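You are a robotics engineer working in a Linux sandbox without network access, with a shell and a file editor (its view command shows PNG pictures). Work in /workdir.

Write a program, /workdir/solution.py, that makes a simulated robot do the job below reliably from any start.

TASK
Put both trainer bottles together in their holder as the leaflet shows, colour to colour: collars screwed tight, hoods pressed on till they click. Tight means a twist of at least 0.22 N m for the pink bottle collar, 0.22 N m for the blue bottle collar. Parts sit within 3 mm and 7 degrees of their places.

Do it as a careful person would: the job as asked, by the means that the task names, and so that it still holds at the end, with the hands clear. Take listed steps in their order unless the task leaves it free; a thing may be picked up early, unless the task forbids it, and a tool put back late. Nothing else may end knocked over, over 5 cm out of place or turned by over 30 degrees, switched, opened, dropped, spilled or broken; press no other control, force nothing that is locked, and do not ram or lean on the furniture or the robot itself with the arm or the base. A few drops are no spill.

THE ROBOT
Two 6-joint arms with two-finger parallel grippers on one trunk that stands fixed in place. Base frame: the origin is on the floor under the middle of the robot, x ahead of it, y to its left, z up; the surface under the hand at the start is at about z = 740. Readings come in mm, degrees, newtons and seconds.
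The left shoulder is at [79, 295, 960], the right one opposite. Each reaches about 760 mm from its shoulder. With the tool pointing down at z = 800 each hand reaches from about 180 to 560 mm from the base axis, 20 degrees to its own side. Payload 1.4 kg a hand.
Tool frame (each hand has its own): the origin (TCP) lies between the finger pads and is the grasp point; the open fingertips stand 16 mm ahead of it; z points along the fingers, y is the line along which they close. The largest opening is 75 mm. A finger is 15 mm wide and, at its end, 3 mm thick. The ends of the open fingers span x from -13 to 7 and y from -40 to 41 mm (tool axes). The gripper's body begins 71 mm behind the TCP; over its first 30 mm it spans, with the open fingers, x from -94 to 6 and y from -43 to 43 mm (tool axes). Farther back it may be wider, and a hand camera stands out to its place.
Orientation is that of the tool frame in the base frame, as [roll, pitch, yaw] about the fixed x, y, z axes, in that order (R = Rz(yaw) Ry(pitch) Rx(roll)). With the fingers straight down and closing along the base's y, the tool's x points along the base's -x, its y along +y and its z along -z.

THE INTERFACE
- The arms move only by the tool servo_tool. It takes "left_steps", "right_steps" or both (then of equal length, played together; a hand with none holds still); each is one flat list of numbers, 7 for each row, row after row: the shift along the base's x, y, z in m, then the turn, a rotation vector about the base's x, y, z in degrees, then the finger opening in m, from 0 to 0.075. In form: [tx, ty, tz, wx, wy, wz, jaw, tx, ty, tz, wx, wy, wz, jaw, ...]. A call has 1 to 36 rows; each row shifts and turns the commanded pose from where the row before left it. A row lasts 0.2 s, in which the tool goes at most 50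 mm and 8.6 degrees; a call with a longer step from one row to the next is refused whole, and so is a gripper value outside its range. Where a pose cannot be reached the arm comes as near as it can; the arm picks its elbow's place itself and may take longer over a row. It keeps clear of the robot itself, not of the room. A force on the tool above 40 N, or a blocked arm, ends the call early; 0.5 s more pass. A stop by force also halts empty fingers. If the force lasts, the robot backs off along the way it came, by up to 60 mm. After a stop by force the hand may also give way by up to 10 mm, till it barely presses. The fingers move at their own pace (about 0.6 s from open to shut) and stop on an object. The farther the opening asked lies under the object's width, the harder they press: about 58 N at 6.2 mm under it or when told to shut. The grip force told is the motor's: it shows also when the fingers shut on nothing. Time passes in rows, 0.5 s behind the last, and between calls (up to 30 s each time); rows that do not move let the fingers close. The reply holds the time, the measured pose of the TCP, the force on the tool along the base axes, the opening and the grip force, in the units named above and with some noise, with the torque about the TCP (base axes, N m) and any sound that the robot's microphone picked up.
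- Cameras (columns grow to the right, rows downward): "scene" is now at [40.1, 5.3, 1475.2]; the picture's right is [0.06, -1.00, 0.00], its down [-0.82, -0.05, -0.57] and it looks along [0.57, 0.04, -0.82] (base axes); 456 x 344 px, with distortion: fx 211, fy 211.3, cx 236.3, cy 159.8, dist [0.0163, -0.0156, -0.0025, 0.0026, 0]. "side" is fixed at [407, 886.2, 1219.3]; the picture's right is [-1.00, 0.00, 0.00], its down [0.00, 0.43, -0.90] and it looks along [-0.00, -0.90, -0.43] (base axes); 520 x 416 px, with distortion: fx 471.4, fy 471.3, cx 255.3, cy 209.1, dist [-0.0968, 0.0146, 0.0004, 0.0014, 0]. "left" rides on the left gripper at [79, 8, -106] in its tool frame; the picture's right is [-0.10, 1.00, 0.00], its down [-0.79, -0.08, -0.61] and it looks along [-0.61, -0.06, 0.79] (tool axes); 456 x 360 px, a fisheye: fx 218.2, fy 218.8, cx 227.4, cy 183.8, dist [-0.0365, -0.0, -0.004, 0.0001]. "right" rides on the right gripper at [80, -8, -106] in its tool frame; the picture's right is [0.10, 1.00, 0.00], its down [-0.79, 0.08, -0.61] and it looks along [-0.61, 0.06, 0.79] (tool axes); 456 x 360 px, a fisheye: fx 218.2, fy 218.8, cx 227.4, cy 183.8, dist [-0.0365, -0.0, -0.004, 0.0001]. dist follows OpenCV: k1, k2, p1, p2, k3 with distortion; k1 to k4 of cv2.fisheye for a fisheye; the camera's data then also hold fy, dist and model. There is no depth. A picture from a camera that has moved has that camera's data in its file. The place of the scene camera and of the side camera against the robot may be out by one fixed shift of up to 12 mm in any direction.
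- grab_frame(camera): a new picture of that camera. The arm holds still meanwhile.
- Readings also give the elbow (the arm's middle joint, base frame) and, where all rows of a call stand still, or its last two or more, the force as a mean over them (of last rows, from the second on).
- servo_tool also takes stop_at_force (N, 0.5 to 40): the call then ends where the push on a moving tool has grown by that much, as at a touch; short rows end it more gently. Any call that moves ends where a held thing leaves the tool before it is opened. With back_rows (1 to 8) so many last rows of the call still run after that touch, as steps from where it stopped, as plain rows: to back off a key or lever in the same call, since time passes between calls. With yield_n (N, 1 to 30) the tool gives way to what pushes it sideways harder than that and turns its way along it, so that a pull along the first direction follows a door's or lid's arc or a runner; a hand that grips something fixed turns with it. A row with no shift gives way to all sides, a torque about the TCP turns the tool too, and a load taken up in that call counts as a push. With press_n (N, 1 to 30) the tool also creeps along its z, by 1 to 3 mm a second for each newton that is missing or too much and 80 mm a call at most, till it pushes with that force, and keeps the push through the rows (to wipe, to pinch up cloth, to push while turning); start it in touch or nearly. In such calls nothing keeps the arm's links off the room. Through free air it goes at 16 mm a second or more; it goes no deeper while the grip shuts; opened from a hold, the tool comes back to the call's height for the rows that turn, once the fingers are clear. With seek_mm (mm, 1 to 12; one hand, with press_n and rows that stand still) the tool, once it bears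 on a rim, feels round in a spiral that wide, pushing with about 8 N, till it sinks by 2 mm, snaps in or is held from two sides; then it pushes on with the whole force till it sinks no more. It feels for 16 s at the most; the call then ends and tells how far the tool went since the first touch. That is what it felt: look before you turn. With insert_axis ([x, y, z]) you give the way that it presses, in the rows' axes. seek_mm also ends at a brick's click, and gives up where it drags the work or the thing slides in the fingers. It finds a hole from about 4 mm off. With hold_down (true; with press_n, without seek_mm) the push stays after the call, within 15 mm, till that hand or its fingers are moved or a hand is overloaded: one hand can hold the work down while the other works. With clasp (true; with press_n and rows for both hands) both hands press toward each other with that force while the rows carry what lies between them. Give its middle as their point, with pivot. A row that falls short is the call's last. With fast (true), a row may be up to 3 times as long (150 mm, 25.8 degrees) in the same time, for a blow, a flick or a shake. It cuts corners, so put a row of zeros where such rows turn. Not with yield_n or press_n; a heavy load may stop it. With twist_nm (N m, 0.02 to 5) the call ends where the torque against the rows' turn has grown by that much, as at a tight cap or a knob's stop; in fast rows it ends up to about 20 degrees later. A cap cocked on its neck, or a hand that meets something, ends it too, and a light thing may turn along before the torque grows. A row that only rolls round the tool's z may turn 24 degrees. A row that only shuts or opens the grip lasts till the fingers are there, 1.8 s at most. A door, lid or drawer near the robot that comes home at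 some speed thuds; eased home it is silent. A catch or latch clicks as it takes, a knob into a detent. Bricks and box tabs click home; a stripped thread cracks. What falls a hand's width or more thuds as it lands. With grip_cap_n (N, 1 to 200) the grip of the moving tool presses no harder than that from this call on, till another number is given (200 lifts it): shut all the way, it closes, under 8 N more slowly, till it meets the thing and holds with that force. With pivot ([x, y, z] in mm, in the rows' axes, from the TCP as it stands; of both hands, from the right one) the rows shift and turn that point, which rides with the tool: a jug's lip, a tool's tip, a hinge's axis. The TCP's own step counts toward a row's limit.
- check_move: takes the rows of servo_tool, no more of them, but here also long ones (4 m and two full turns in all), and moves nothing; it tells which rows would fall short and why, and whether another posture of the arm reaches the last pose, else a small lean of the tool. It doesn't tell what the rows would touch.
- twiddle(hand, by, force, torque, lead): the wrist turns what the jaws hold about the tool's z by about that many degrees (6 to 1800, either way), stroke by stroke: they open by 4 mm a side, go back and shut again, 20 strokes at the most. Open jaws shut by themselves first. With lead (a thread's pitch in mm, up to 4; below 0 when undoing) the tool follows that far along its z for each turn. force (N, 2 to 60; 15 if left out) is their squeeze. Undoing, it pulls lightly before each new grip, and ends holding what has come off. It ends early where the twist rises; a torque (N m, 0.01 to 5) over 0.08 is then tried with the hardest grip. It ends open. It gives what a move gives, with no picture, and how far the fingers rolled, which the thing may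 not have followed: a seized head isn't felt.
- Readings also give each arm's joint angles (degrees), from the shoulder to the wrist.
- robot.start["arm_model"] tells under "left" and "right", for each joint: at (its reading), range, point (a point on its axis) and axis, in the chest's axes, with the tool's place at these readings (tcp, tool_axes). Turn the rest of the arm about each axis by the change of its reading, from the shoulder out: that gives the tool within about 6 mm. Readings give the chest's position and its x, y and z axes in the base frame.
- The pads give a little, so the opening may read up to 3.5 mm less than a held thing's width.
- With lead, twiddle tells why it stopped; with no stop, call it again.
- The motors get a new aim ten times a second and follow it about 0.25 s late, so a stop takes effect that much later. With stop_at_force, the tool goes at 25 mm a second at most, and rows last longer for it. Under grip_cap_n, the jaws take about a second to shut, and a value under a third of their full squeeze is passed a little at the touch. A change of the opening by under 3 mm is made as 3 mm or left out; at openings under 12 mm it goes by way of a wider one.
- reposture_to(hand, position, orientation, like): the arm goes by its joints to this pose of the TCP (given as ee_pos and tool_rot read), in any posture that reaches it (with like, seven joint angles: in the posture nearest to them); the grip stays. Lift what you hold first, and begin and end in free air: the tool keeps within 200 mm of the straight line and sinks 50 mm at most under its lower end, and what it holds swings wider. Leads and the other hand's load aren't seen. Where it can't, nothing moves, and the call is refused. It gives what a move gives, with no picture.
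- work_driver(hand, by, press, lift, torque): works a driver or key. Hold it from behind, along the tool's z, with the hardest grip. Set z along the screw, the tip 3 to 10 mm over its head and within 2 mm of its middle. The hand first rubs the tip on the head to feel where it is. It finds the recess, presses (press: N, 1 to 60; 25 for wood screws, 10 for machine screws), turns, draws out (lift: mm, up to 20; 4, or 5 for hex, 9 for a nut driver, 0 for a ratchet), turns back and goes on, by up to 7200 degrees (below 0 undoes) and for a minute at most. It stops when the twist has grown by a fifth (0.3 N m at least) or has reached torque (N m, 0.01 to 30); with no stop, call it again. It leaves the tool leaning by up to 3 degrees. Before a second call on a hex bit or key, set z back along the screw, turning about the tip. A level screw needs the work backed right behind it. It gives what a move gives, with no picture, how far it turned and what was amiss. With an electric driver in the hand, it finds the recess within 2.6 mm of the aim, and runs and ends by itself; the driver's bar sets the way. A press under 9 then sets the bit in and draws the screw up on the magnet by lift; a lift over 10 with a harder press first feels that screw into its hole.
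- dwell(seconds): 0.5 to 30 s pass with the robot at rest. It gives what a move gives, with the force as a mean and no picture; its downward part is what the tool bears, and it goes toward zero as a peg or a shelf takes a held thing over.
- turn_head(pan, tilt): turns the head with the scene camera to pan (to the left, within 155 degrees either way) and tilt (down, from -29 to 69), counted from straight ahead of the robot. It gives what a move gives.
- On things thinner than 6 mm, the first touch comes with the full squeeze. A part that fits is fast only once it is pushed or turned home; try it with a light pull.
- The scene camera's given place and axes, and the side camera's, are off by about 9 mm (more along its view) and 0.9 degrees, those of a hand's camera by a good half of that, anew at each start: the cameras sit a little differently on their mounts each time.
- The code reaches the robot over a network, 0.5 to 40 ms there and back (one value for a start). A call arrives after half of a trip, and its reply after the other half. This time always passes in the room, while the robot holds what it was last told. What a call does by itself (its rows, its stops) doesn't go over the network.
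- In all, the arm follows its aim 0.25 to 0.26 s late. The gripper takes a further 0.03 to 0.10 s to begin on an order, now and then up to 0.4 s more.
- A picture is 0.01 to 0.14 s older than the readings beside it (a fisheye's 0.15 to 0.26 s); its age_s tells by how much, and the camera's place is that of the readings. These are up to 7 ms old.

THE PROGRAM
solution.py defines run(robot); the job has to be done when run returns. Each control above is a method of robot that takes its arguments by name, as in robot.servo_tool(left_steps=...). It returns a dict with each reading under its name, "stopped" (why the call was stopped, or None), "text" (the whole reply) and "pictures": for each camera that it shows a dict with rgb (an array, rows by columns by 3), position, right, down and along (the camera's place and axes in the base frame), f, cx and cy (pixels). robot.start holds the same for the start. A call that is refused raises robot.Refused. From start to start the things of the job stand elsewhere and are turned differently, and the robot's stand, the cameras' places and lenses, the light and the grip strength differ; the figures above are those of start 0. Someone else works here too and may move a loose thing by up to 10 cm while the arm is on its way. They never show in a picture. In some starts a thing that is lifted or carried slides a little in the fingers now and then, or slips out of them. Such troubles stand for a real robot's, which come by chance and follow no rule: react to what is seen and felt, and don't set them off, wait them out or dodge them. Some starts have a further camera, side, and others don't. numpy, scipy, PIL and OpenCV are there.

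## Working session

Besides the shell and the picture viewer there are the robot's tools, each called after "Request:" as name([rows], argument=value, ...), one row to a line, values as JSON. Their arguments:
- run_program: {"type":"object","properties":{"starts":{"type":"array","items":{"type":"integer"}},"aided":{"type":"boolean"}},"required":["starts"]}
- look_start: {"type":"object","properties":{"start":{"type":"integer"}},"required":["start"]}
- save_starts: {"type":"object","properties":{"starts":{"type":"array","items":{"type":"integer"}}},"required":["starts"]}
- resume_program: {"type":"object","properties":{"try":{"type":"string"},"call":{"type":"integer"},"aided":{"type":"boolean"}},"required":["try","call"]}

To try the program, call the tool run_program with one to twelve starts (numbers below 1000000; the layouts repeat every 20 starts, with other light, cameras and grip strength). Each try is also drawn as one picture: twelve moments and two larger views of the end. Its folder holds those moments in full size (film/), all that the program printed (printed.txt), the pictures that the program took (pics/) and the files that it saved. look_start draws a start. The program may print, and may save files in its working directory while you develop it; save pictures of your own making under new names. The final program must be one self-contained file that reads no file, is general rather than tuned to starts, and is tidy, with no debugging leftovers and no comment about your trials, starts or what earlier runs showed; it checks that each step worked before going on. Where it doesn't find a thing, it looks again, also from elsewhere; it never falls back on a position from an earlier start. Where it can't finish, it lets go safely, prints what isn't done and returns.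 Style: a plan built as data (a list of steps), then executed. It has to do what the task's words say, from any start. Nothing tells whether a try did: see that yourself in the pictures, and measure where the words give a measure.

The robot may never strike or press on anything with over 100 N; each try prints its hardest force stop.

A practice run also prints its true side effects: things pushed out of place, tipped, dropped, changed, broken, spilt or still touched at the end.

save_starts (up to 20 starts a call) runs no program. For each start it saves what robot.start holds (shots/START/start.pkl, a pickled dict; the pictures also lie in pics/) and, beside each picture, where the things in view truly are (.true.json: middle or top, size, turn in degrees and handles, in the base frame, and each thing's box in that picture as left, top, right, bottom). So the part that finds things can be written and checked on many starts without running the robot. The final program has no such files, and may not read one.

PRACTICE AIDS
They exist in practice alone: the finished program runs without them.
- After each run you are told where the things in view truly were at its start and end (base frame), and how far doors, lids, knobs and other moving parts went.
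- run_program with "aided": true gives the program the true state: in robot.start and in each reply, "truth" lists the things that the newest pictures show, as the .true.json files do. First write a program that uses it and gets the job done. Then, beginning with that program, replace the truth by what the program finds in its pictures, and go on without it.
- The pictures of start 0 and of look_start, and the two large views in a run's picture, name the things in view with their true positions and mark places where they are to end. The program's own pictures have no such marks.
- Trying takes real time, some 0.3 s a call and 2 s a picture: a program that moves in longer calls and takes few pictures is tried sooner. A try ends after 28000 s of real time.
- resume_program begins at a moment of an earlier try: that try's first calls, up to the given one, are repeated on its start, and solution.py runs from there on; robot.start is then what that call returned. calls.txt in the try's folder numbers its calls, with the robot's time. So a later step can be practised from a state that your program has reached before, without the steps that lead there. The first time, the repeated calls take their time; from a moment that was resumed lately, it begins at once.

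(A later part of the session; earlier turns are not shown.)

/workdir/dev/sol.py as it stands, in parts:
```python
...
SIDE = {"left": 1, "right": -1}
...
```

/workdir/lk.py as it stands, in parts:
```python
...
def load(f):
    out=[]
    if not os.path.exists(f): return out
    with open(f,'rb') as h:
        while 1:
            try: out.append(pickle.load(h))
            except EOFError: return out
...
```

```bash
cd /workdir; awk '/===== fit pink teat/,/===== fit pink collar/' runs/023_start109/out.txt | grep -v "^      \|TEXT" | sed -E 's/ [pb][a-z]{2}[0-9]+//g; s/; the commanded.*//' | cut -c1-170 | head -150
```

```text
===== fit pink teat call 199 t=226.8 cpu=42
  look 201 l 
  look 203 l 
  look 205 l 
   fingers left 16 200 n206 z 786.9 lag [ 1.2 -2.6  0.6] [ 0.1 -0.4 -0.5] F [-1.2, -0.7, 1.9] T [-0.02, 0.04, 0.0] w 16.0 g 0.1
   STOP 207 stopped in row 3 (left hand): the held thing left the tool
   fingers left 8 None n208 z 786.9 lag [ 0.7 -2.7  0.5] [ 0.1 -0.4 -0.5] F [-0.5, 0.0, 1.1] T [0.02, 0.0, 0.02] w 7.5 g 22.3
  FAIL fit pink teat the pink teat has left the hand 
#### state fail_fit_pink_teat_209 call 209 t=240.5
  RECOVER 209
   fingers left 75.0 None n210 z 841.6 lag [ 1.6 -3.5  2.2] [-0.1 -0.4 -0.6] F [0.4, 0.4, -1.7] T [-0.01, -0.02, 0.0] w 75.1 g 0.1
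===== fit pink teat call 230 t=263.9 cpu=48
  look 232 l 
  look 234 l 
  look 236 l 
   fingers left 16 200 n237 z 788.8 lag [ 1.6 -3.  -1.4] [-0.  -0.5 -0.7] F [0.4, -0.2, 0.0] T [0.0, 0.04, 0.03] w 16.0 g 0.1
   STOP 238 stopped in row 3 (left hand): the held thing left the tool
   fingers left 8 None n239 z 789.0 lag [ 1.4 -3.3 -1.6] [-0.  -0.4 -0.8] F [-0.5, 0.5, -0.3] T [0.02, -0.02, 0.03] w 7.5 g 20.4
  FAIL fit pink teat the pink teat has left the hand 
#### state fail_fit_pink_teat_240 call 240 t=280.4
  RECOVER 240
   fingers left 75.0 None n241 z 842.4 lag [ 1.8 -2.9 -0.3] [-0.  -0.6 -0.6] F [2.8, 0.0, 0.5] T [-0.03, -0.02, -0.02] w 75.1 g 0.1
===== fit pink teat call 261 t=301.1 cpu=54
  look 263 l 
  look 265 l 
  look 267 l 
   fingers left 16 200 n269 z 786.3 lag [ 1.8 -2.7 -2. ] [-0.  -0.5 -0.9] F [-0.2, -0.7, 0.6] T [-0.01, -0.04, 0.01] w 16.3 g 0.0
   STOP 270 stopped in row 3 (left hand): the held thing left the tool
   STOP 271 stopped in row 3 (left hand): the held thing left the tool
   fingers left 8 None n271 z 786.4 lag [ 1.7 -2.4 -2.1] [ 0.1 -0.5 -0.7] F [-0.1, 0.9, 0.5] T [-0.01, -0.02, 0.0] w 7.5 g 22.1
  FAIL fit pink teat the pink teat has left the hand 
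#### state fail_fit_pink_teat_272 call 272 t=319.1
  RECOVER 272
   fingers left 75.0 None n273 z 842.4 lag [ 0.6 -2.2 -2. ] [ 0.4 -0.4 -0.5] F [-1.8, 0.8, -1.1] T [0.02, -0.02, -0.05] w 75.1 g 0.1
===== fit pink teat call 293 t=342.0 cpu=61
  look 295 l 
  look 297 l 
  look 299 l 
   fingers left 16 200 n300 z 786.2 lag [ 2.6 -1.5 -3.6] [ 0.1 -0.6 -0.8] F [-1.3, 0.0, 1.7] T [-0.01, 0.04, 0.01] w 16.3 g 0.2
   STOP 301 stopped in row 3 (left hand): the held thing left the tool
   fingers left 8 None n302 z 786.2 lag [ 1.9 -1.9 -3.6] [ 0.1 -0.6 -0.8] F [-0.1, -0.4, 0.6] T [0.05, -0.02, -0.02] w 8.8 g 6.2
  look 304 l  | held teat 1.00 in [21.7 -0.2 36.3] lean 2.4 off [ 53.7 280.7 -65.3]
  look 306 r  | held teat -1.00 in [21.7 -0.2 36.3] lean 2.5 off [ 54.4 281.1 -64.9]
  look 308 l  | held teat 0.91 in [22.2 -0.1 35.6] lean 1.0 off [-3.   1.9 35.9]
  look 309 l  | held teat 0.91 in [22.4 -0.1 35.3] lean 1.3 off [-3.4  2.2 36. ]
  look 311 l  | held teat 0.93 in [22.5 -0.1 35.1] lean 0.5 off [-1.5  1.4 18.1]
  look 312 r  | held teat 0.73 in [22.5 -0.1 35.2] lean 0.7 off [-1.4  1.5 17.9]
  look 314 l  | held teat 0.91 in [22.4 -0.1 35.2] lean 0.3 off [-0.2  0.5 11.1]
  look 315 r  | held teat 0.95 in [22.5 -0.1 35.2] lean 0.5 off [-0.4  0.6 11. ]
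   STOP 316 stopped in row 6 (left hand): the force on the tool changed by as much as was asked
   sunk to 906.2 n317 z 906.6 lag [-2.3 -0.1 -1. ] [ 0.8  0.6 -1. ] F [-0.3, -0.3, 0.6] T [-0.01, 0.0, -0.03] w 10.9 g 24.4
  look 318 l  | held teat 0.89 in [22.8 -0.2 34.7] lean 0.9 off [-1.2  1.2  1.5]
  look 319 r  | held teat 0.82 in [22.6 -0.2 35.1] lean 1.1 off [-0.8  1.   1.3]
   fingers left 28 None n320 z 905.7 lag [-1.6 -0.5 -0.1] [ 0.7  0.5 -1. ] F [0.1, -0.3, 1.9] T [-0.01, 0.04, 0.02] w 27.9 g 0.1
  look 322 l 
  look 323 r 
#### state fit_pink_teat call 323 t=377.8
===== fit blue teat call 323 t=377.8 cpu=66
  look 326 l 
  look 328 l 
  look 330 l 
   fingers left 16 200 n332 z 786.0 lag [-1.7  1.5  0.3] [ 1.  -0.  -1.1] F [-2.8, 2.3, 0.7] T [-0.02, 0.02, 0.03] w 16.0 g 0.2
   STOP 333 stopped in row 3 (left hand): the held thing left the tool
   fingers left 8 None n334 z 785.8 lag [-1.4  1.4  0.5] [ 1.2 -0.  -0.9] F [0.6, -0.7, 0.4] T [-0.03, -0.01, 0.05] w 9.2 g 6.0
  look 336 l  | held teat 0.89 in [26.3  0.1 31.1] lean 0.2 off [ -57.  -331.1  -68. ]
  look 337 r  | held teat 1.00 in [26.4  0.2 30.5] lean 0.1 off [ -57.3 -330.6  -67.6]
  look 339 l  | held teat 0.94 in [26.4  0.1 30.3] lean 1.4 off [ 1.1 -0.7 33.5]
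  look 340 l  | held teat 0.93 in [26.4  0.1 30.2] lean 1.5 off [ 0.9 -0.7 33.6]
  look 342 l  | held teat 0.88 in [26.4  0.1 30.2] lean 0.4 off [ 0.4  0.7 17.7]
  look 343 r  | held teat -1.00 in [26.4  0.1 30.2] lean 0.4 off [ 0.4  0.6 17.6]
  look 345 l  | held teat 0.91 in [26.5  0.1 30.2] lean 0.2 off [ 0.2 -0.2  9.8]
  look 346 r  | held teat -1.00 in [26.5  0.1 30.2] lean 0.2 off [ 0.2 -0.2  9.8]
   STOP 348 stopped in row 6 (left hand): the force on the tool changed by as much as was asked
   sunk to 903.0 n348 z 911.3 lag [-9.3  3.1 -8.2] [ 1.3  2.6 -0.9] F [1.6, -0.6, 3.6] T [0.02, 0.05, -0.02] w 10.5 g 23.7
  look 349 l  | held teat 0.93 in [27.   0.2 29.7] lean 0.9 off [ 4.8 -1.1  9. ]
  look 350 r  | held teat -1.00 in [27.   0.2 29.7] lean 0.9 off [ 4.8 -1.2  9. ]
  look 352 l  | held teat 0.88 in [27.1  0.3 29.4] lean 0.6 off [ 1.8  0.5 11.4]
  look 353 r  | held teat -1.00 in [27.1  0.3 29.4] lean 0.6 off [ 1.8  0.5 11.4]
  look 355 l  | held teat 0.87 in [27.2  0.3 29.2] lean 0.2 off [ 3.1 -0.2 11.6]
  look 356 r  | held teat -1.00 in [27.2  0.3 29.2] lean 0.2 off [ 3.1 -0.2 11.6]
  look 358 l  | held teat 0.89 in [27.3  0.3 29.1] lean 0.2 off [ 3.  -0.5 11.6]
  look 359 r  | held teat -1.00 in [27.3  0.3 29.1] lean 0.2 off [ 3.  -0.5 11.5]
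   sunk to 902.9 n361 z 911.1 lag [-10.9   2.6 -12.4] [ 1.3  3.4 -0.8] F [-0.1, 0.0, 4.3] T [0.04, 0.08, 0.02] w 10.5 g 24.5
  look 362 l  | held teat 0.94 in [27.5  0.2 28.8] lean 0.8 off [ 9.2 -3.2 10.3]
  look 363 r  | held teat -1.00 in [27.5  0.2 28.8] lean 0.8 off [ 9.2 -3.2 10.3]
  look 365 l  | held teat 0.90 in [27.6  0.2 28.6] lean 0.2 off [ 3.9 -0.5 11.7]
  look 366 r  | held teat -1.00 in [27.6  0.2 28.6] lean 0.2 off [ 3.9 -0.5 11.7]
  look 368 l  | held teat 0.90 in [27.6  0.2 28.5] lean 0.1 off [ 3.3 -0.2 11.4]
  look 369 r  | held teat -1.00 in [27.6  0.2 28.5] lean 0.1 off [ 3.3 -0.2 11.4]
  look 371 l  | held teat 0.88 in [27.7  0.2 28.4] lean 0.2 off [ 2.5  1.2 11.3]
  look 372 r  | held teat -1.00 in [27.7  0.2 28.4] lean 0.2 off [ 2.5  1.2 11.3]
   STOP 373 stopped in row 6 (left hand): the force on the tool changed by as much as was asked
   sunk to 902.7 n374 z 911.0 lag [-15.6   3.2 -10.4] [ 1.6  4.5 -0.4] F [-1.2, -0.4, 5.9] T [0.04, 0.06, 0.02] w 10.5 g 24.0
  look 375 l  | held teat 0.91 in [27.7  0.2 28.3] lean 2.3 off [12.4 -2.  10.5]
  look 376 r  | held teat -1.00 in [27.7  0.2 28.3] lean 2.3 off [12.4 -2.  10.5]
  look 378 l  | held teat 0.92 in [27.7  0.2 28.2] lean 2.1 off [11.3 -1.1 11.9]
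  look 379 r  | held teat -1.00 in [27.7  0.2 28.2] lean 2.1 off [11.3 -1.1 11.9]
  look 381 l  | held teat 0.93 in [27.8  0.1 28.2] lean 1.6 off [ 9.8 -0.6 11.6]
  look 382 r  | held teat -1.00 in [27.8  0.1 28.2] lean 1.6 off [ 9.8 -0.6 11.6]
  look 384 l  | held teat 0.93 in [27.8  0.1 28.1] lean 1.6 off [ 9.6 -0.8 11.4]
  look 385 r  | held teat -1.00 in [27.8  0.1 28.1] lean 1.6 off [ 9.6 -0.8 11.4]
   STOP 387 stopped in row 7 (left hand): the force on the tool changed by as much as was asked
   sunk to 902.7 n387 z 913.9 lag [-17.4   5.   -6.5] [ 2.5  5.1 -0.5] F [-0.9, 0.2, -0.5] T [-0.03, -0.04, 0.0] w 10.5 g 23.4
  look 388 l  | held teat 0.93 in [28. -0. 28.] lean 2.5 off [15.1 -1.  12.3]
  look 389 r  | held teat -1.00 in [28. -0. 28.] lean 2.5 off [15.1 -1.  12.3]
  look 391 l  | held teat 0.92 in [28.  -0.  27.9] lean 2.7 off [14.5 -0.7 11.6]
  look 392 r  | held teat -1.00 in [28.  -0.  27.9] lean 2.7 off [14.5 -0.7 11.6]
  look 394 l  | held teat 0.92 in [28.  -0.  27.9] lean 2.7 off [14.5 -0.7 11.6]
  look 395 r  | held teat -1.00 in [28.  -0.  27.9] lean 2.7 off [14.5 -0.7 11.6]
  look 397 l  | held teat 0.94 in [28.  -0.  27.9] lean 2.9 off [14.6 -0.7 11.8]
  look 398 r  | held teat -1.00 in [28.  -0.  27.9] lean 2.9 off [14.5 -0.8 11.8]
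   sunk to 902.7 n400 z 911.5 lag [-20.6   5.3 -12.5] [ 2.7  6.3 -0.1] F [-1.4, 0.0, 4.7] T [0.01, 0.1, -0.03] w 10.5 g 23.6
  look 401 l  | held teat 0.93 in [28.2 -0.1 27.7] lean 4.1 off [17.6 -1.2 10.9]
  look 402 r  | held teat -1.00 in [28.2 -0.1 27.7] lean 4.1 off [17.6 -1.2 10.9]
  look 404 l  | held teat 0.95 in [28.2 -0.1 27.5] lean 3.2 off [16.  -0.7 11.8]
  look 405 r  | held teat -1.00 in [28.2 -0.1 27.5] lean 3.2 off [16.  -0.7 11.8]
  look 407 l  | held teat 0.93 in [28.3 -0.1 27.5] lean 3.1 off [15.6 -0.2 11.8]
  look 408 r  | held teat -1.00 in [28.3 -0.1 27.5] lean 3.1 off [15.6 -0.2 11.8]
  look 410 l  | held teat 0.92 in [28.3 -0.1 27.5] lean 3.1 off [15.5 -0.2 11.6]
  look 411 r  | held teat -1.00 in [28.3 -0.1 27.5] lean 3.1 off [15.5 -0.2 11.6]
   sunk to 902.6 n413 z 911.0 lag [-21.6   4.9 -12.1] [ 2.7  6.3 -0.3] F [-0.5, -0.1, 4.5] T [0.01, 0.1, 0.0] w 10.5 g 23.3
  look 414 l  | held teat 0.94 in [28.5 -0.3 27.2] lean 3.6 off [18.6 -1.9 10.5]
  look 415 r  | held teat -1.00 in [28.5 -0.3 27.2] lean 3.6 off [18.6 -1.9 10.5]
  FAIL fit blue teat the blue teat does not go on 
#### state fail_fit_blue_teat_415 call 415 t=444.3
  RECOVER 415
===== fit blue teat call 435 t=463.3 cpu=80
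  look 437 r  | held teat -1.00 in [28.7 -0.2 27. ] lean 22.6 off [-113.3  -42.9  177.9]
  look 439 l  | held teat 0.90 in [28.8 -0.3 27. ] lean 4.6 off [18.8 -4.7 36.1]
  look 440 l  | held teat 0.89 in [28.8 -0.3 27. ] lean 4.5 off [18.9 -4.7 36. ]
  look 442 l  | held teat 0.89 in [28.8 -0.3 27. ] lean 0.4 off [ 1.3 -0.  17.8]
  look 443 r  | held teat 0.42 in [28.6 -0.3 27.4] lean 0.4 off [ 1.7 -0.1 17.8]
  look 445 l  | held teat 0.87 in [28.6 -0.3 27.5] lean 0.0 off [-2.   0.  10.8]
  look 446 r  | held teat 0.71 in [28.5 -0.3 27.7] lean 0.1 off [-1.6 -0.1 10.7]
  look 448 l  | held teat 0.90 in [28.4 -0.3 27.8] lean 0.3 off [-1.4  0.1  9.1]
  look 449 r  | held teat 0.73 in [28.4 -0.3 27.8] lean 0.3 off [-1.4  0.1  9.1]
  look 451 l  | held teat 0.90 in [28.4 -0.3 27.9] lean 0.2 off [ 0.1 -0.2  9.2]
  look 452 r  | held teat 0.73 in [28.4 -0.3 28. ] lean 0.2 off [ 0.2 -0.2  9.1]
   sunk to 903.2 n453 z 904.3 lag [ 1.4  1.4 -0. ] [ 0.2 -0.2  0.1] F [1.2, 0.3, -0.2] T [0.0, 0.0, 0.02] w 10.5 g 23.4
  look 454 l  | held teat 0.90 in [28.6 -0.3 27.7] lean 0.2 off [-0.1 -0.2  2. ]
  look 455 r  | held teat 0.69 in [28.6 -0.3 27.9] lean 0.5 off [ 0.1 -0.3  1.9]
   fingers left 28 None n456 z 903.5 lag [1.7 1.2 0.7] [ 0.2 -0.1  0.1] F [1.4, 0.0, -0.3] T [0.0, 0.04, -0.02] w 27.5 g 0.1
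  look 458 l 
  look 459 r 
#### state fit_blue_teat call 459 t=485.3
===== fit pink collar call 459 t=485.3 cpu=84
```

```bash
cd /workdir; cat > /tmp/t1.py <<'EOF'
import sys,pickle,glob; sys.path.insert(0,'/workdir/dev')
from sol import *
np.set_printoptions(precision=1, suppress=True, linewidth=200)
st,C=pickle.load(open('/tmp/calls_%s.pkl'%sys.argv[1],'rb')); rg=[tuple(map(int,a.split('-'))) for a in sys.argv[2:]]
for n,name,kw,e in C:
    if name=='servo_tool' and any(a<=n<=b for a,b in rg):
      for h in SIDE:
       if h+'_steps' in kw:
        S=np.reshape(kw[h+'_steps'],(-1,7)); R=S.sum(0)
        print(n,h[0],len(S),R[:3]*1000,R[3:6],'jaw',S[-1,6]*1000,{k:v for k,v in kw.items() if 'steps' not in k},e[h+'_ee_pos'],e[h+'_tool_rot'],e[h+'_contact_force'],e[h+'_gripper_width'],e[h+'_grip_force'],e.get('heard') or '',(e['stopped'] or '')[:60])
EOF
python3 /tmp/t1.py 023_start109 204-210 235-241 266-273 298-305; python3 /tmp/t1.py 023_start100 686-709; grep -h "fingers .* 8 None" runs/023_*/out.txt | awk '{print $(NF-2),$NF}' | tr '\n' ';'; python3 lk.py 023_start109:205 023_start109:236 023_start109:299 023_start109:304
```

```text
204 l 4 [  0.2  -1.8 -28.2] [ 0.1  0.  -0.4] jaw 28.0 {'stop_at_force': 10} [488.3, 364.0, 781.8] [-178.4, 16.2, -165.5] [-0.1, -0.1, 1.7] 27.2 0.0  
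206 l 3 [0. 0. 0.] [0. 0. 0.] jaw 16.0 {'grip_cap_n': 200} [488.1, 363.9, 780.8] [-178.4, 16.1, -165.5] [-1.2, -0.7, 1.9] 16.0 0.1  
207 l 3 [0. 0. 0.] [0. 0. 0.] jaw 8.0 {} [488.5, 364.0, 780.7] [-178.4, 16.1, -165.5] [-0.3, 0.8, 0.2] 7.1 36.3  stopped in row 3 (left hand): the held thing left the tool; 
208 l 3 [0. 0. 0.] [0. 0. 0.] jaw 8.0 {} [488.6, 364.0, 780.9] [-178.4, 16.1, -165.5] [-0.5, 0.0, 1.1] 7.5 22.3  
209 l 5 [ 0.1 -0.6 56.3] [-0.1 -0.4 -0.3] jaw 8.0 {} [487.6, 363.7, 834.4] [-178.3, 16.5, -165.5] [-0.4, 0.3, -0.9] 8.8 0.1  
210 l 3 [0. 0. 0.] [0. 0. 0.] jaw 75.0 {} [487.9, 364.2, 835.6] [-178.4, 16.5, -165.7] [0.4, 0.4, -1.7] 75.1 0.1  
235 l 4 [ -1.6  -2.2 -27.1] [ 0.1  0.1 -0.3] jaw 28.0 {'stop_at_force': 10} [488.4, 363.2, 786.3] [-178.7, 6.5, -167.9] [-0.3, 0.3, 0.7] 27.9 0.1  
237 l 3 [0. 0. 0.] [0. 0. 0.] jaw 16.0 {'grip_cap_n': 200} [488.2, 363.3, 785.9] [-178.7, 6.4, -168.1] [0.4, -0.2, 0.0] 16.0 0.1  
238 l 3 [0. 0. 0.] [0. 0. 0.] jaw 8.0 {} [488.3, 363.1, 785.9] [-178.7, 6.4, -168.1] [-0.2, 0.2, 1.0] 7.1 36.0  stopped in row 3 (left hand): the held thing left the tool; 
239 l 3 [0. 0. 0.] [0. 0. 0.] jaw 8.0 {} [488.4, 363.6, 786.1] [-178.7, 6.5, -168.0] [-0.5, 0.5, -0.3] 7.5 20.4  
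240 l 5 [ 1.3  0.  54.8] [-0.   0.1  0.1] jaw 8.0 {} [489.4, 363.2, 838.4] [-178.7, 6.3, -168.1] [0.8, 0.6, -1.1] 7.8 0.1  
241 l 3 [0. 0. 0.] [0. 0. 0.] jaw 75.0 {} [489.3, 363.3, 839.6] [-178.7, 6.3, -168.1] [2.8, 0.0, 0.5] 75.1 0.1  
266 l 4 [  0.3  -2.4 -27.9] [-0.1 -0.1 -2.4] jaw 28.0 {'stop_at_force': 10} [485.8, 362.3, 778.8] [-177.6, 26.4, -169.2] [-0.5, 0.3, 0.4] 28.2 0.0  
268 l 3 [1.4 1.3 0. ] [-0.7 -0.4 -9.4] jaw 28.0 {'stop_at_force': 10} [488.6, 364.2, 778.6] [-176.6, 27.0, -178.4] [-3.1, -0.8, 0.1] 28.2 0.1  
269 l 3 [0. 0. 0.] [0. 0. 0.] jaw 16.0 {'grip_cap_n': 200} [487.7, 364.1, 778.0] [-176.7, 26.9, -178.6] [-0.2, -0.7, 0.6] 16.3 0.0  
270 l 3 [0. 0. 0.] [0. 0. 0.] jaw 8.0 {} [487.8, 364.2, 778.1] [-176.7, 26.9, -178.7] [-0.2, -0.5, 0.4] 9.9 7.8  stopped in row 3 (left hand): the held thing left the tool; 
271 l 3 [0. 0. 0.] [0. 0. 0.] jaw 8.0 {} [487.8, 363.8, 778.1] [-176.6, 26.9, -178.7] [-0.1, 0.9, 0.5] 7.5 22.1  stopped in row 3 (left hand): the held thing left the tool; 
272 l 5 [-0.3 -0.6 56. ] [0.6 0.3 9.7] jaw 8.0 {} [488.5, 363.1, 832.1] [-177.1, 26.7, -169.7] [0.9, 0.7, -0.7] 8.5 0.0  
273 l 3 [0. 0. 0.] [0. 0. 0.] jaw 75.0 {} [488.6, 363.0, 834.0] [-177.0, 26.6, -169.4] [-1.8, 0.8, -1.1] 75.1 0.1  
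298 l 4 [  0.4   0.5 -29. ] [-0.3 -0.2 -8.6] jaw 28.0 {'stop_at_force': 10} [487.9, 363.3, 775.7] [-176.8, 34.8, -173.4] [-0.6, 0.2, 1.4] 28.2 0.1  
300 l 3 [0. 0. 0.] [0. 0. 0.] jaw 16.0 {'grip_cap_n': 200} [488.0, 362.4, 775.6] [-176.9, 34.8, -173.5] [-1.3, 0.0, 1.7] 16.3 0.2  
301 l 3 [0. 0. 0.] [0. 0. 0.] jaw 8.0 {} [488.7, 362.8, 775.6] [-176.9, 34.8, -173.5] [0.5, 0.4, -0.3] 9.5 8.4  stopped in row 3 (left hand): the held thing left the tool; 
302 l 3 [0. 0. 0.] [0. 0. 0.] jaw 8.0 {} [488.7, 362.8, 775.6] [-176.9, 34.8, -173.5] [-0.1, -0.4, 0.6] 8.8 6.2  
303 l 5 [-1.3  1.2 55.6] [-0.5  0.1 -0.4] jaw 8.0 {} [488.2, 363.7, 830.3] [-176.4, 34.9, -173.3] [-0.5, 0.1, -2.0] 8.8 6.6  
305 r 18 [ 63.7 220.1 -43.7] [  8.8 -16.3 102.2] jaw 75.0 {} [362.1, -20.7, 924.9] [-179.1, 33.2, -121.0] [-0.5, -0.4, -0.5] 75.1 0.1  
688 r 4 [ 1.2 -0.5 42.9] [ 0.1  0.1 -0.1] jaw 68.5 {} [483.6, 2.3, 910.9] [172.5, 54.2, -167.7] [-0.7, -0.8, -1.8] 69.0 0.0  
689 r 17 [-138.6 -435.5   90.6] [ -2.3  32.8 -43.5] jaw 68.5 {} [348.2, -433.2, 1003.7] [-180.0, 20.0, 154.3] [3.6, -0.5, 0.7] 69.0 0.1  
690 l 16 [ -75.7 -218.   -44.6] [-16.8 -28.9  51.7] jaw 68.5 {} [478.3, 4.3, 909.8] [-172.1, 60.4, 173.0] [0.0, 0.3, 1.1] 68.6 0.2  
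691 r 17 [ 161.4  388.  -157.5] [ 69.5  52.9 -29.5] jaw 68.5 {} [507.1, -46.5, 846.5] [-174.7, -56.5, 97.4] [0.9, 0.3, 0.0] 69.0 0.2  
693 r 3 [ -9.2  24.  -17.3] [ 0.2 -0.2  0.4] jaw 68.5 {} [498.6, -21.5, 827.9] [-175.2, -56.6, 98.5] [1.8, 0.3, 0.4] 69.0 0.0  
695 r 4 [ -5.9  19.3 -12.6] [ 0.1  0.1 -0.2] jaw 68.5 {'stop_at_force': 10} [492.3, -2.2, 814.5] [-174.5, -56.8, 97.4] [1.9, 0.7, -0.8] 69.0 0.0  
697 r 5 [ 10.7 -39.7  28.7] [-0.2 -0.3  0.2] jaw 68.5 {} [502.5, -42.3, 842.7] [-174.4, -56.8, 97.5] [0.6, 0.1, -0.1] 69.0 0.0  
698 r 17 [-157.  -391.5  158.8] [-69.3 -53.2  29. ] jaw 68.5 {} [346.1, -432.3, 1003.2] [179.5, 19.8, 154.0] [1.7, -1.0, 1.2] 69.0 0.1  
699 l 4 [-0.3 -0.4  0.4] [-0. -0.  0.] jaw 68.5 {} [477.2, 3.3, 908.4] [-171.9, 60.4, 173.6] [-2.0, 1.4, -0.1] 68.6 0.0  
701 l 3 [  3.3  -0.2 -21.7] [ 0.1 -1.5 -0.4] jaw 68.5 {} [480.0, 3.2, 887.2] [-172.1, 61.8, 173.1] [-0.7, -0.5, 1.4] 68.6 0.1  
703 l 4 [  0.8   0.8 -23.7] [ 0.2  0.  -0.1] jaw 68.5 {'stop_at_force': 10} [481.7, 2.1, 863.8] [-172.1, 61.9, 173.1] [0.2, 0.3, 2.0] 68.6 0.1  
705 l 2 [-0.4  1.8 -0. ] [0.1 0.1 0. ] jaw 68.5 {'stop_at_force': 10} [481.7, 4.3, 863.1] [-172.7, 61.8, 172.7] [0.7, -1.4, -0.4] 68.6 0.0  
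706 l 3 [0. 0. 0.] [0. 0. 0.] jaw 0.0 {'grip_cap_n': 60} [481.9, 4.7, 863.2] [-172.9, 61.9, 172.3] [0.5, -0.2, 0.0] 50.7 58.1  
707 l 6 [-54.4  36.3 -69.3] [11.7 15.8 -1.8] jaw 0.0 {} [473.2, 7.4, 850.3] [-174.7, 59.7, 170.1] [2.2, -0.1, 17.8] 50.7 57.9  
708 l 4 [-10.4   7.5  -9.2] [ 2.   2.7 -0.2] jaw 0.0 {} [472.7, 8.3, 847.0] [-175.0, 59.5, 169.7] [1.0, -1.1, 19.9] 50.7 58.1  
709 r 3 [0. 0. 0.] [0. 0. 0.] jaw 0.0 {'grip_cap_n': 16} [345.2, -433.0, 1002.5] [179.8, 19.7, 154.2] [0.6, -0.6, -0.3] 0.5 0.1  
8.8 6.7;9.0 5.8;8.8 7.7;8.6 7.1;9.0 6.9;8.7 7.0;8.7 7.4;8.7 7.1;8.2 12.4;8.6 6.1;8.5 7.0;8.6 5.9;8.6 6.2;8.6 7.3;9.0 6.0;8.4 7.7;9.0 6.0;9.2 5.4;7.5 22.3;7.5 20.4;7.5 22.1;8.8 6.2;9.2 6.0;8.7 6.9;8.7 5.7;8.9 4.9;8.8 6.6;
```

View /workdir/v/a.png

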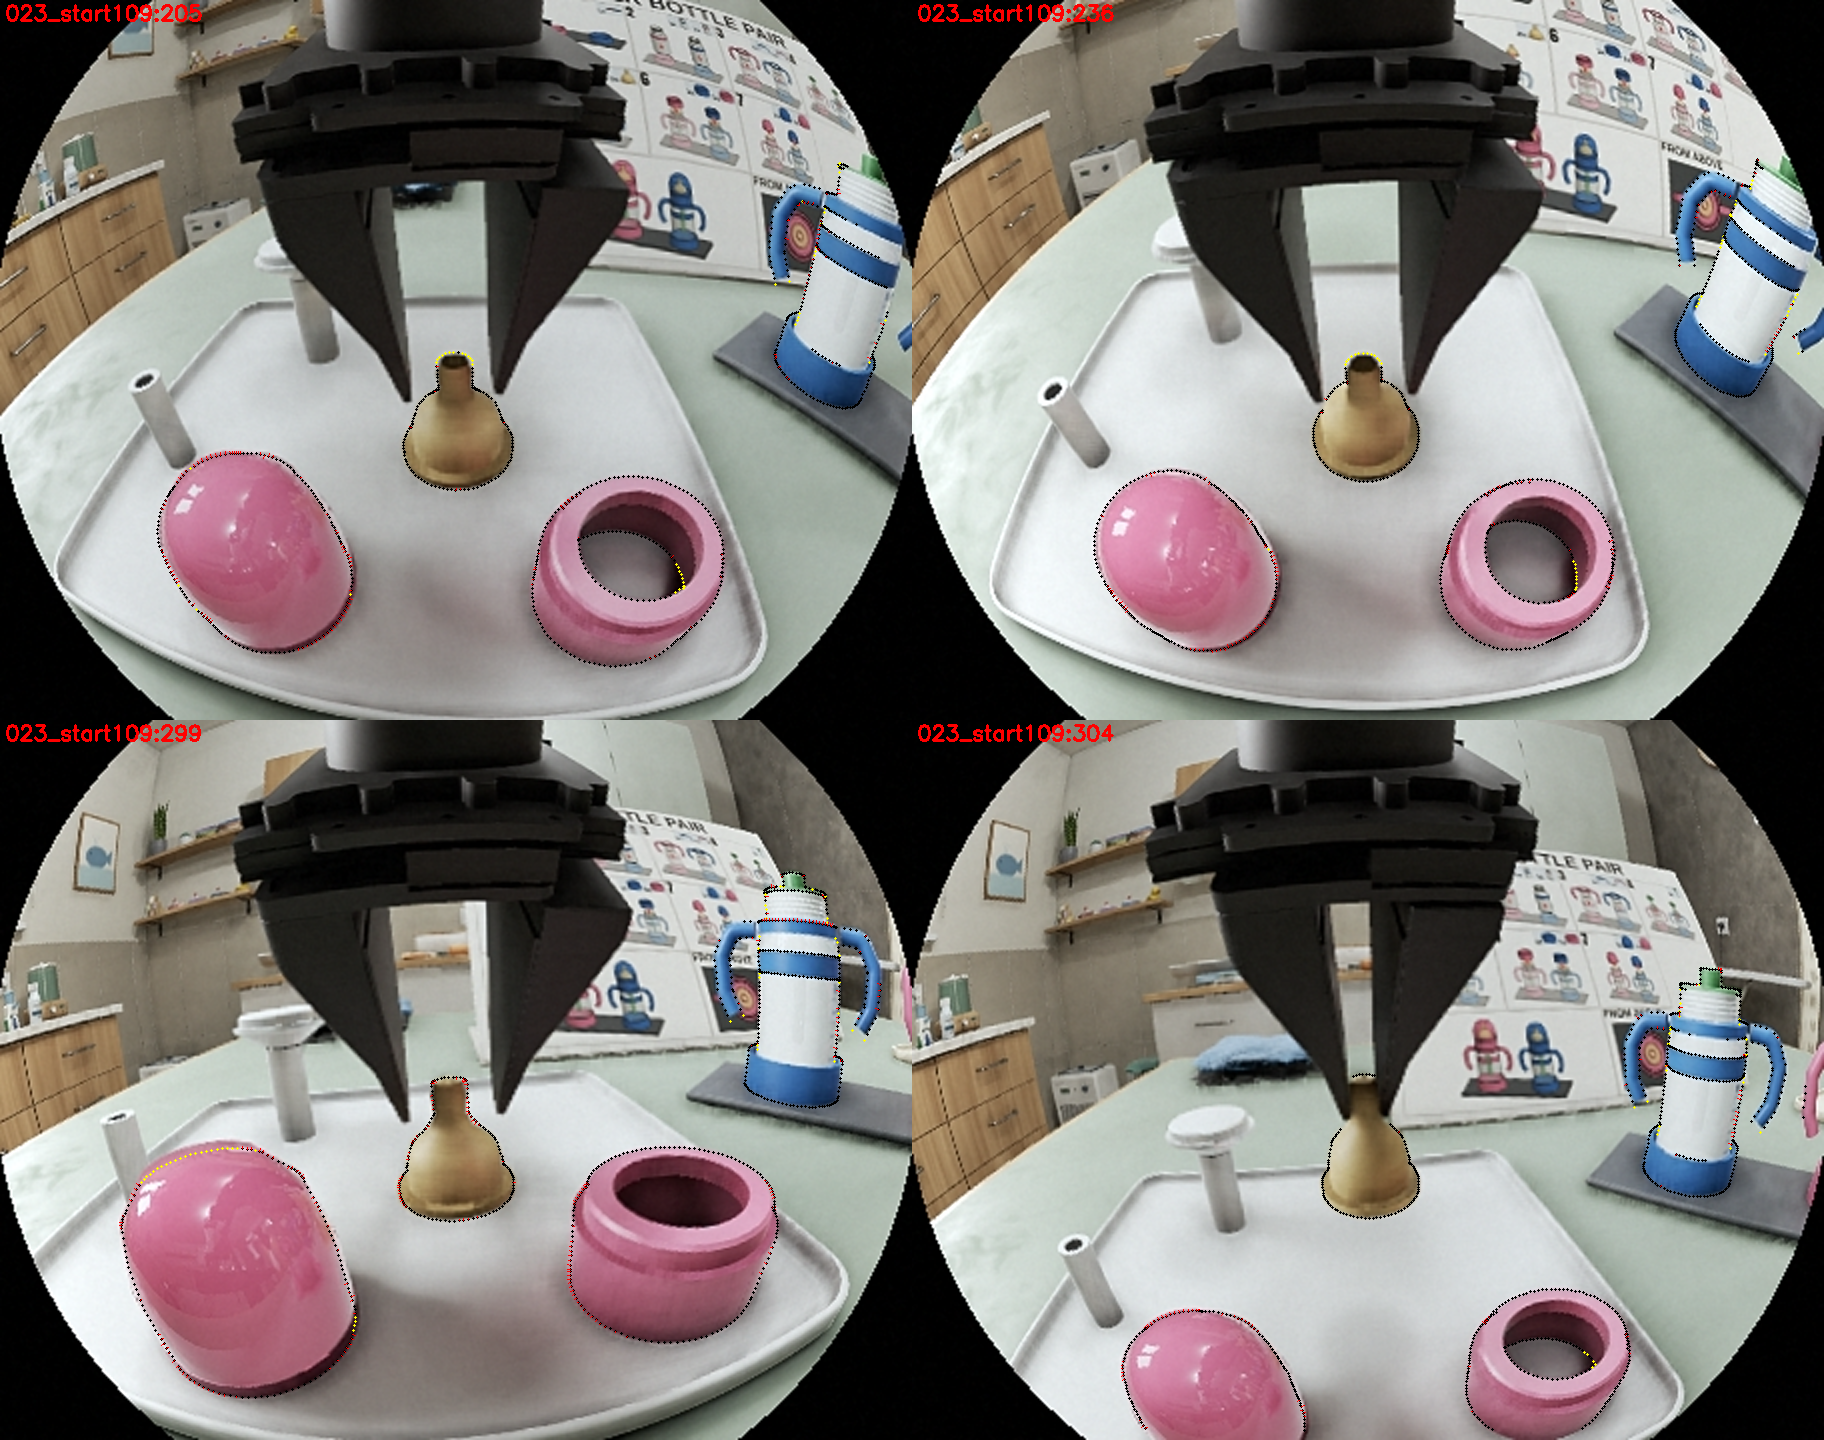

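```bash
cd /workdir; for f in runs/0{16,17,18,19,20,21,22,23}_*/out.txt; do grep -v "TEXT" $f | awk -v f=$f '/fingers .* 16 200/{s=""; on=1; next} on&&/STOP/{s=s" S"} on&&/fingers .* 8 None/{w=$(NF-2); g=$NF; got=1; next} got&&/FAIL/{print substr(f,6,12),s,w,g,"FAIL"; got=0;on=0} got&&/look/{print substr(f,6,12),s,w,g,"ok",(match($0,/held teat [-0-9.]+/)?substr($0,RSTART+10,RLENGTH-10):""); got=0;on=0}'; done | sort -k1,1 | column -c 200
```

```text
bash: column: command not found
```

```bash
cd /workdir; for f in runs/0{16,17,18,19,20,21,22,23}_*/out.txt; do grep -v "TEXT" $f | awk -v f=$f '/fingers .* 16 200/{s=""; on=1; next} on&&/STOP/{s=s"S"} on&&/fingers .* 8 None/{w=$(NF-2); g=$NF; got=1; next} got&&/FAIL/{print substr(f,7,2) substr(f,15,3),s,w,g,"FAIL"; got=0;on=0} got&&/look/{print substr(f,7,2) substr(f,15,3),s,w,g,"ok"; got=0;on=0}'; done | tr '\n' '|' | fold -w 220
```

```text
1684/ S 7.4 23.7 FAIL|1684/ S 8.9 5.9 ok|1685/ S 8.7 8.4 ok|1686/ S 8.7 7.0 ok|1687/  8.6 5.6 ok|1688/  9.0 6.8 ok|1689/ S 9.0 6.2 ok|1690/ S 8.6 6.8 ok|1691/  9.2 5.9 ok|1692/ S 8.6 7.8 ok|1693/ SS 6.9 21.8 FAIL|1693/ S
 8.7 4.7 ok|1694/  8.8 6.3 ok|1695/  8.7 7.4 ok|2184/ S 7.4 24.4 FAIL|2184/  8.6 7.4 ok|2185/ S 8.5 7.7 ok|2186/ S 8.7 7.0 ok|2187/  8.6 6.3 ok|2188/  9.0 6.4 ok|2189/ S 9.0 8.9 ok|2190/ S 8.9 7.3 ok|2191/  8.8 5.8 ok|21
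92/ SS 7.3 23.0 FAIL|2192/  8.6 7.4 ok|2193/  8.5 6.3 ok|2194/  8.9 6.9 ok|2195/  9.0 6.8 ok|2284/ SS 7.4 24.8 FAIL|2284/ S 8.6 7.6 ok|2285/ S 8.5 6.3 ok|2286/  8.1 12.0 ok|2287/  8.6 6.5 ok|2288/  9.0 6.6 ok|2289/ SSS 9
.4 9.5 FAIL|2289/  8.6 8.2 ok|2290/ S 8.9 6.6 ok|2291/  8.8 4.4 ok|2292/ S 8.9 7.6 ok|2293/ S 8.7 4.4 ok|2294/  8.9 6.2 ok|2295/  9.0 6.7 ok|23100  8.8 6.7 ok|23100  9.0 5.8 ok|23101 S 8.8 7.7 ok|23101  8.6 7.1 ok|23102 
 9.0 6.9 ok|23102 S 8.7 7.0 ok|23103 S 8.7 7.4 ok|23103 S 8.7 7.1 ok|23104  8.2 12.4 ok|23104  8.6 6.1 ok|23105  8.5 7.0 ok|23105  8.6 5.9 ok|23106  8.6 6.2 ok|23106 S 8.6 7.3 ok|23107 S 9.0 6.0 ok|23107 S 8.4 7.7 ok|231
08  9.0 6.0 ok|23108  9.2 5.4 ok|23109 S 7.5 22.3 FAIL|23109 S 7.5 20.4 FAIL|23109 SS 7.5 22.1 FAIL|23109 S 8.8 6.2 ok|23109 S 9.2 6.0 ok|23110  8.7 6.9 ok|23110  8.7 5.7 ok|23114  8.9 4.9 ok|23114  8.8 6.6 ok|
```

```bash
cd /workdir; ls; wc -l src/*; cat build.py; cat ed.py
```

```text
build.py
caltest.py
dev
e1.py
e2.py
e3.py
e4.py
e5.py
e6.py
ed.py
errfit.py
errfit2.py
fingfit.py
fitk.py
kin.py
lk.py
pics
runs
sfm.py
shapefit.py
shapefit2.py
shots
show.py
solution.py
src
start0
t_K.py
t_aim.py
t_aim2.py
t_aim3.py
t_all.sh
t_ar.py
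t_ar2.py
t_arm.py
t_body.py
t_bz.py
t_calls.py
t_chk.py
t_chk2.py
t_chk3.py
t_col.py
t_col2.py
t_dr.py
t_drift.py
t_find.py
t_fx.py
t_fx2.py
t_gr.py
t_hd.py
t_hd2.py
t_hold.py
t_hold2.py
t_hold3.py
t_hp.py
t_ins.py
t_jump.py
t_k.py
t_lag.py
t_lag2.py
t_leaf.py
t_map.py
t_mock.py
t_moved.py
t_ov.py
t_pic.py
t_plan.py
t_play.py
t_pq.py
t_pr.py
t_pt.py
t_push.py
t_pw.py
t_pw2.py
t_pw3.py
t_pz.py
t_res.py
t_scr.py
t_sd.py
t_seat.py
t_st.py
t_st2.py
t_stiff.py
t_stiff2.py
t_sv.py
t_sv2.py
t_tg.py
t_two.py
t_wb.py
t_wf.py
t_wg.py
t_wr.py
t_z.py
t_z2.py
t_zoom.py
tl.py
up.py
v
   189 src/a_geometry.py
   257 src/b_arm.py
   302 src/c_shapes.py
   266 src/d_world.py
   380 src/e_planner.py
   212 src/f_rig.py
   447 src/g_skills.py
  2053 total
import glob,sys
src=''.join(open(f).read() for f in sorted(glob.glob('/workdir/src/[a-z]_*.py'))).rstrip()+'\n'
open('/workdir/dev/sol.py','w').write(src)
if len(sys.argv)>1 and sys.argv[1]=='final': open('/workdir/solution.py','w').write(src)
elif len(sys.argv)>1: open('/workdir/solution.py','w').write(src+'\n\n'+''.join(open(f).read() for f in sys.argv[1:]))
def sub(f,*pairs):
    s=open(f).read()
    for a,b in pairs:
        assert s.count(a)==1,(f,a,s.count(a))
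        s=s.replace(a,b)
    open(f,'w').write(s)
def span(f,a,b,new):
    s=open(f).read(); i=s.index(a); j=s.index(b,i) if b else len(s)
    open(f,'w').write(s[:i]+new+s[j:])
```

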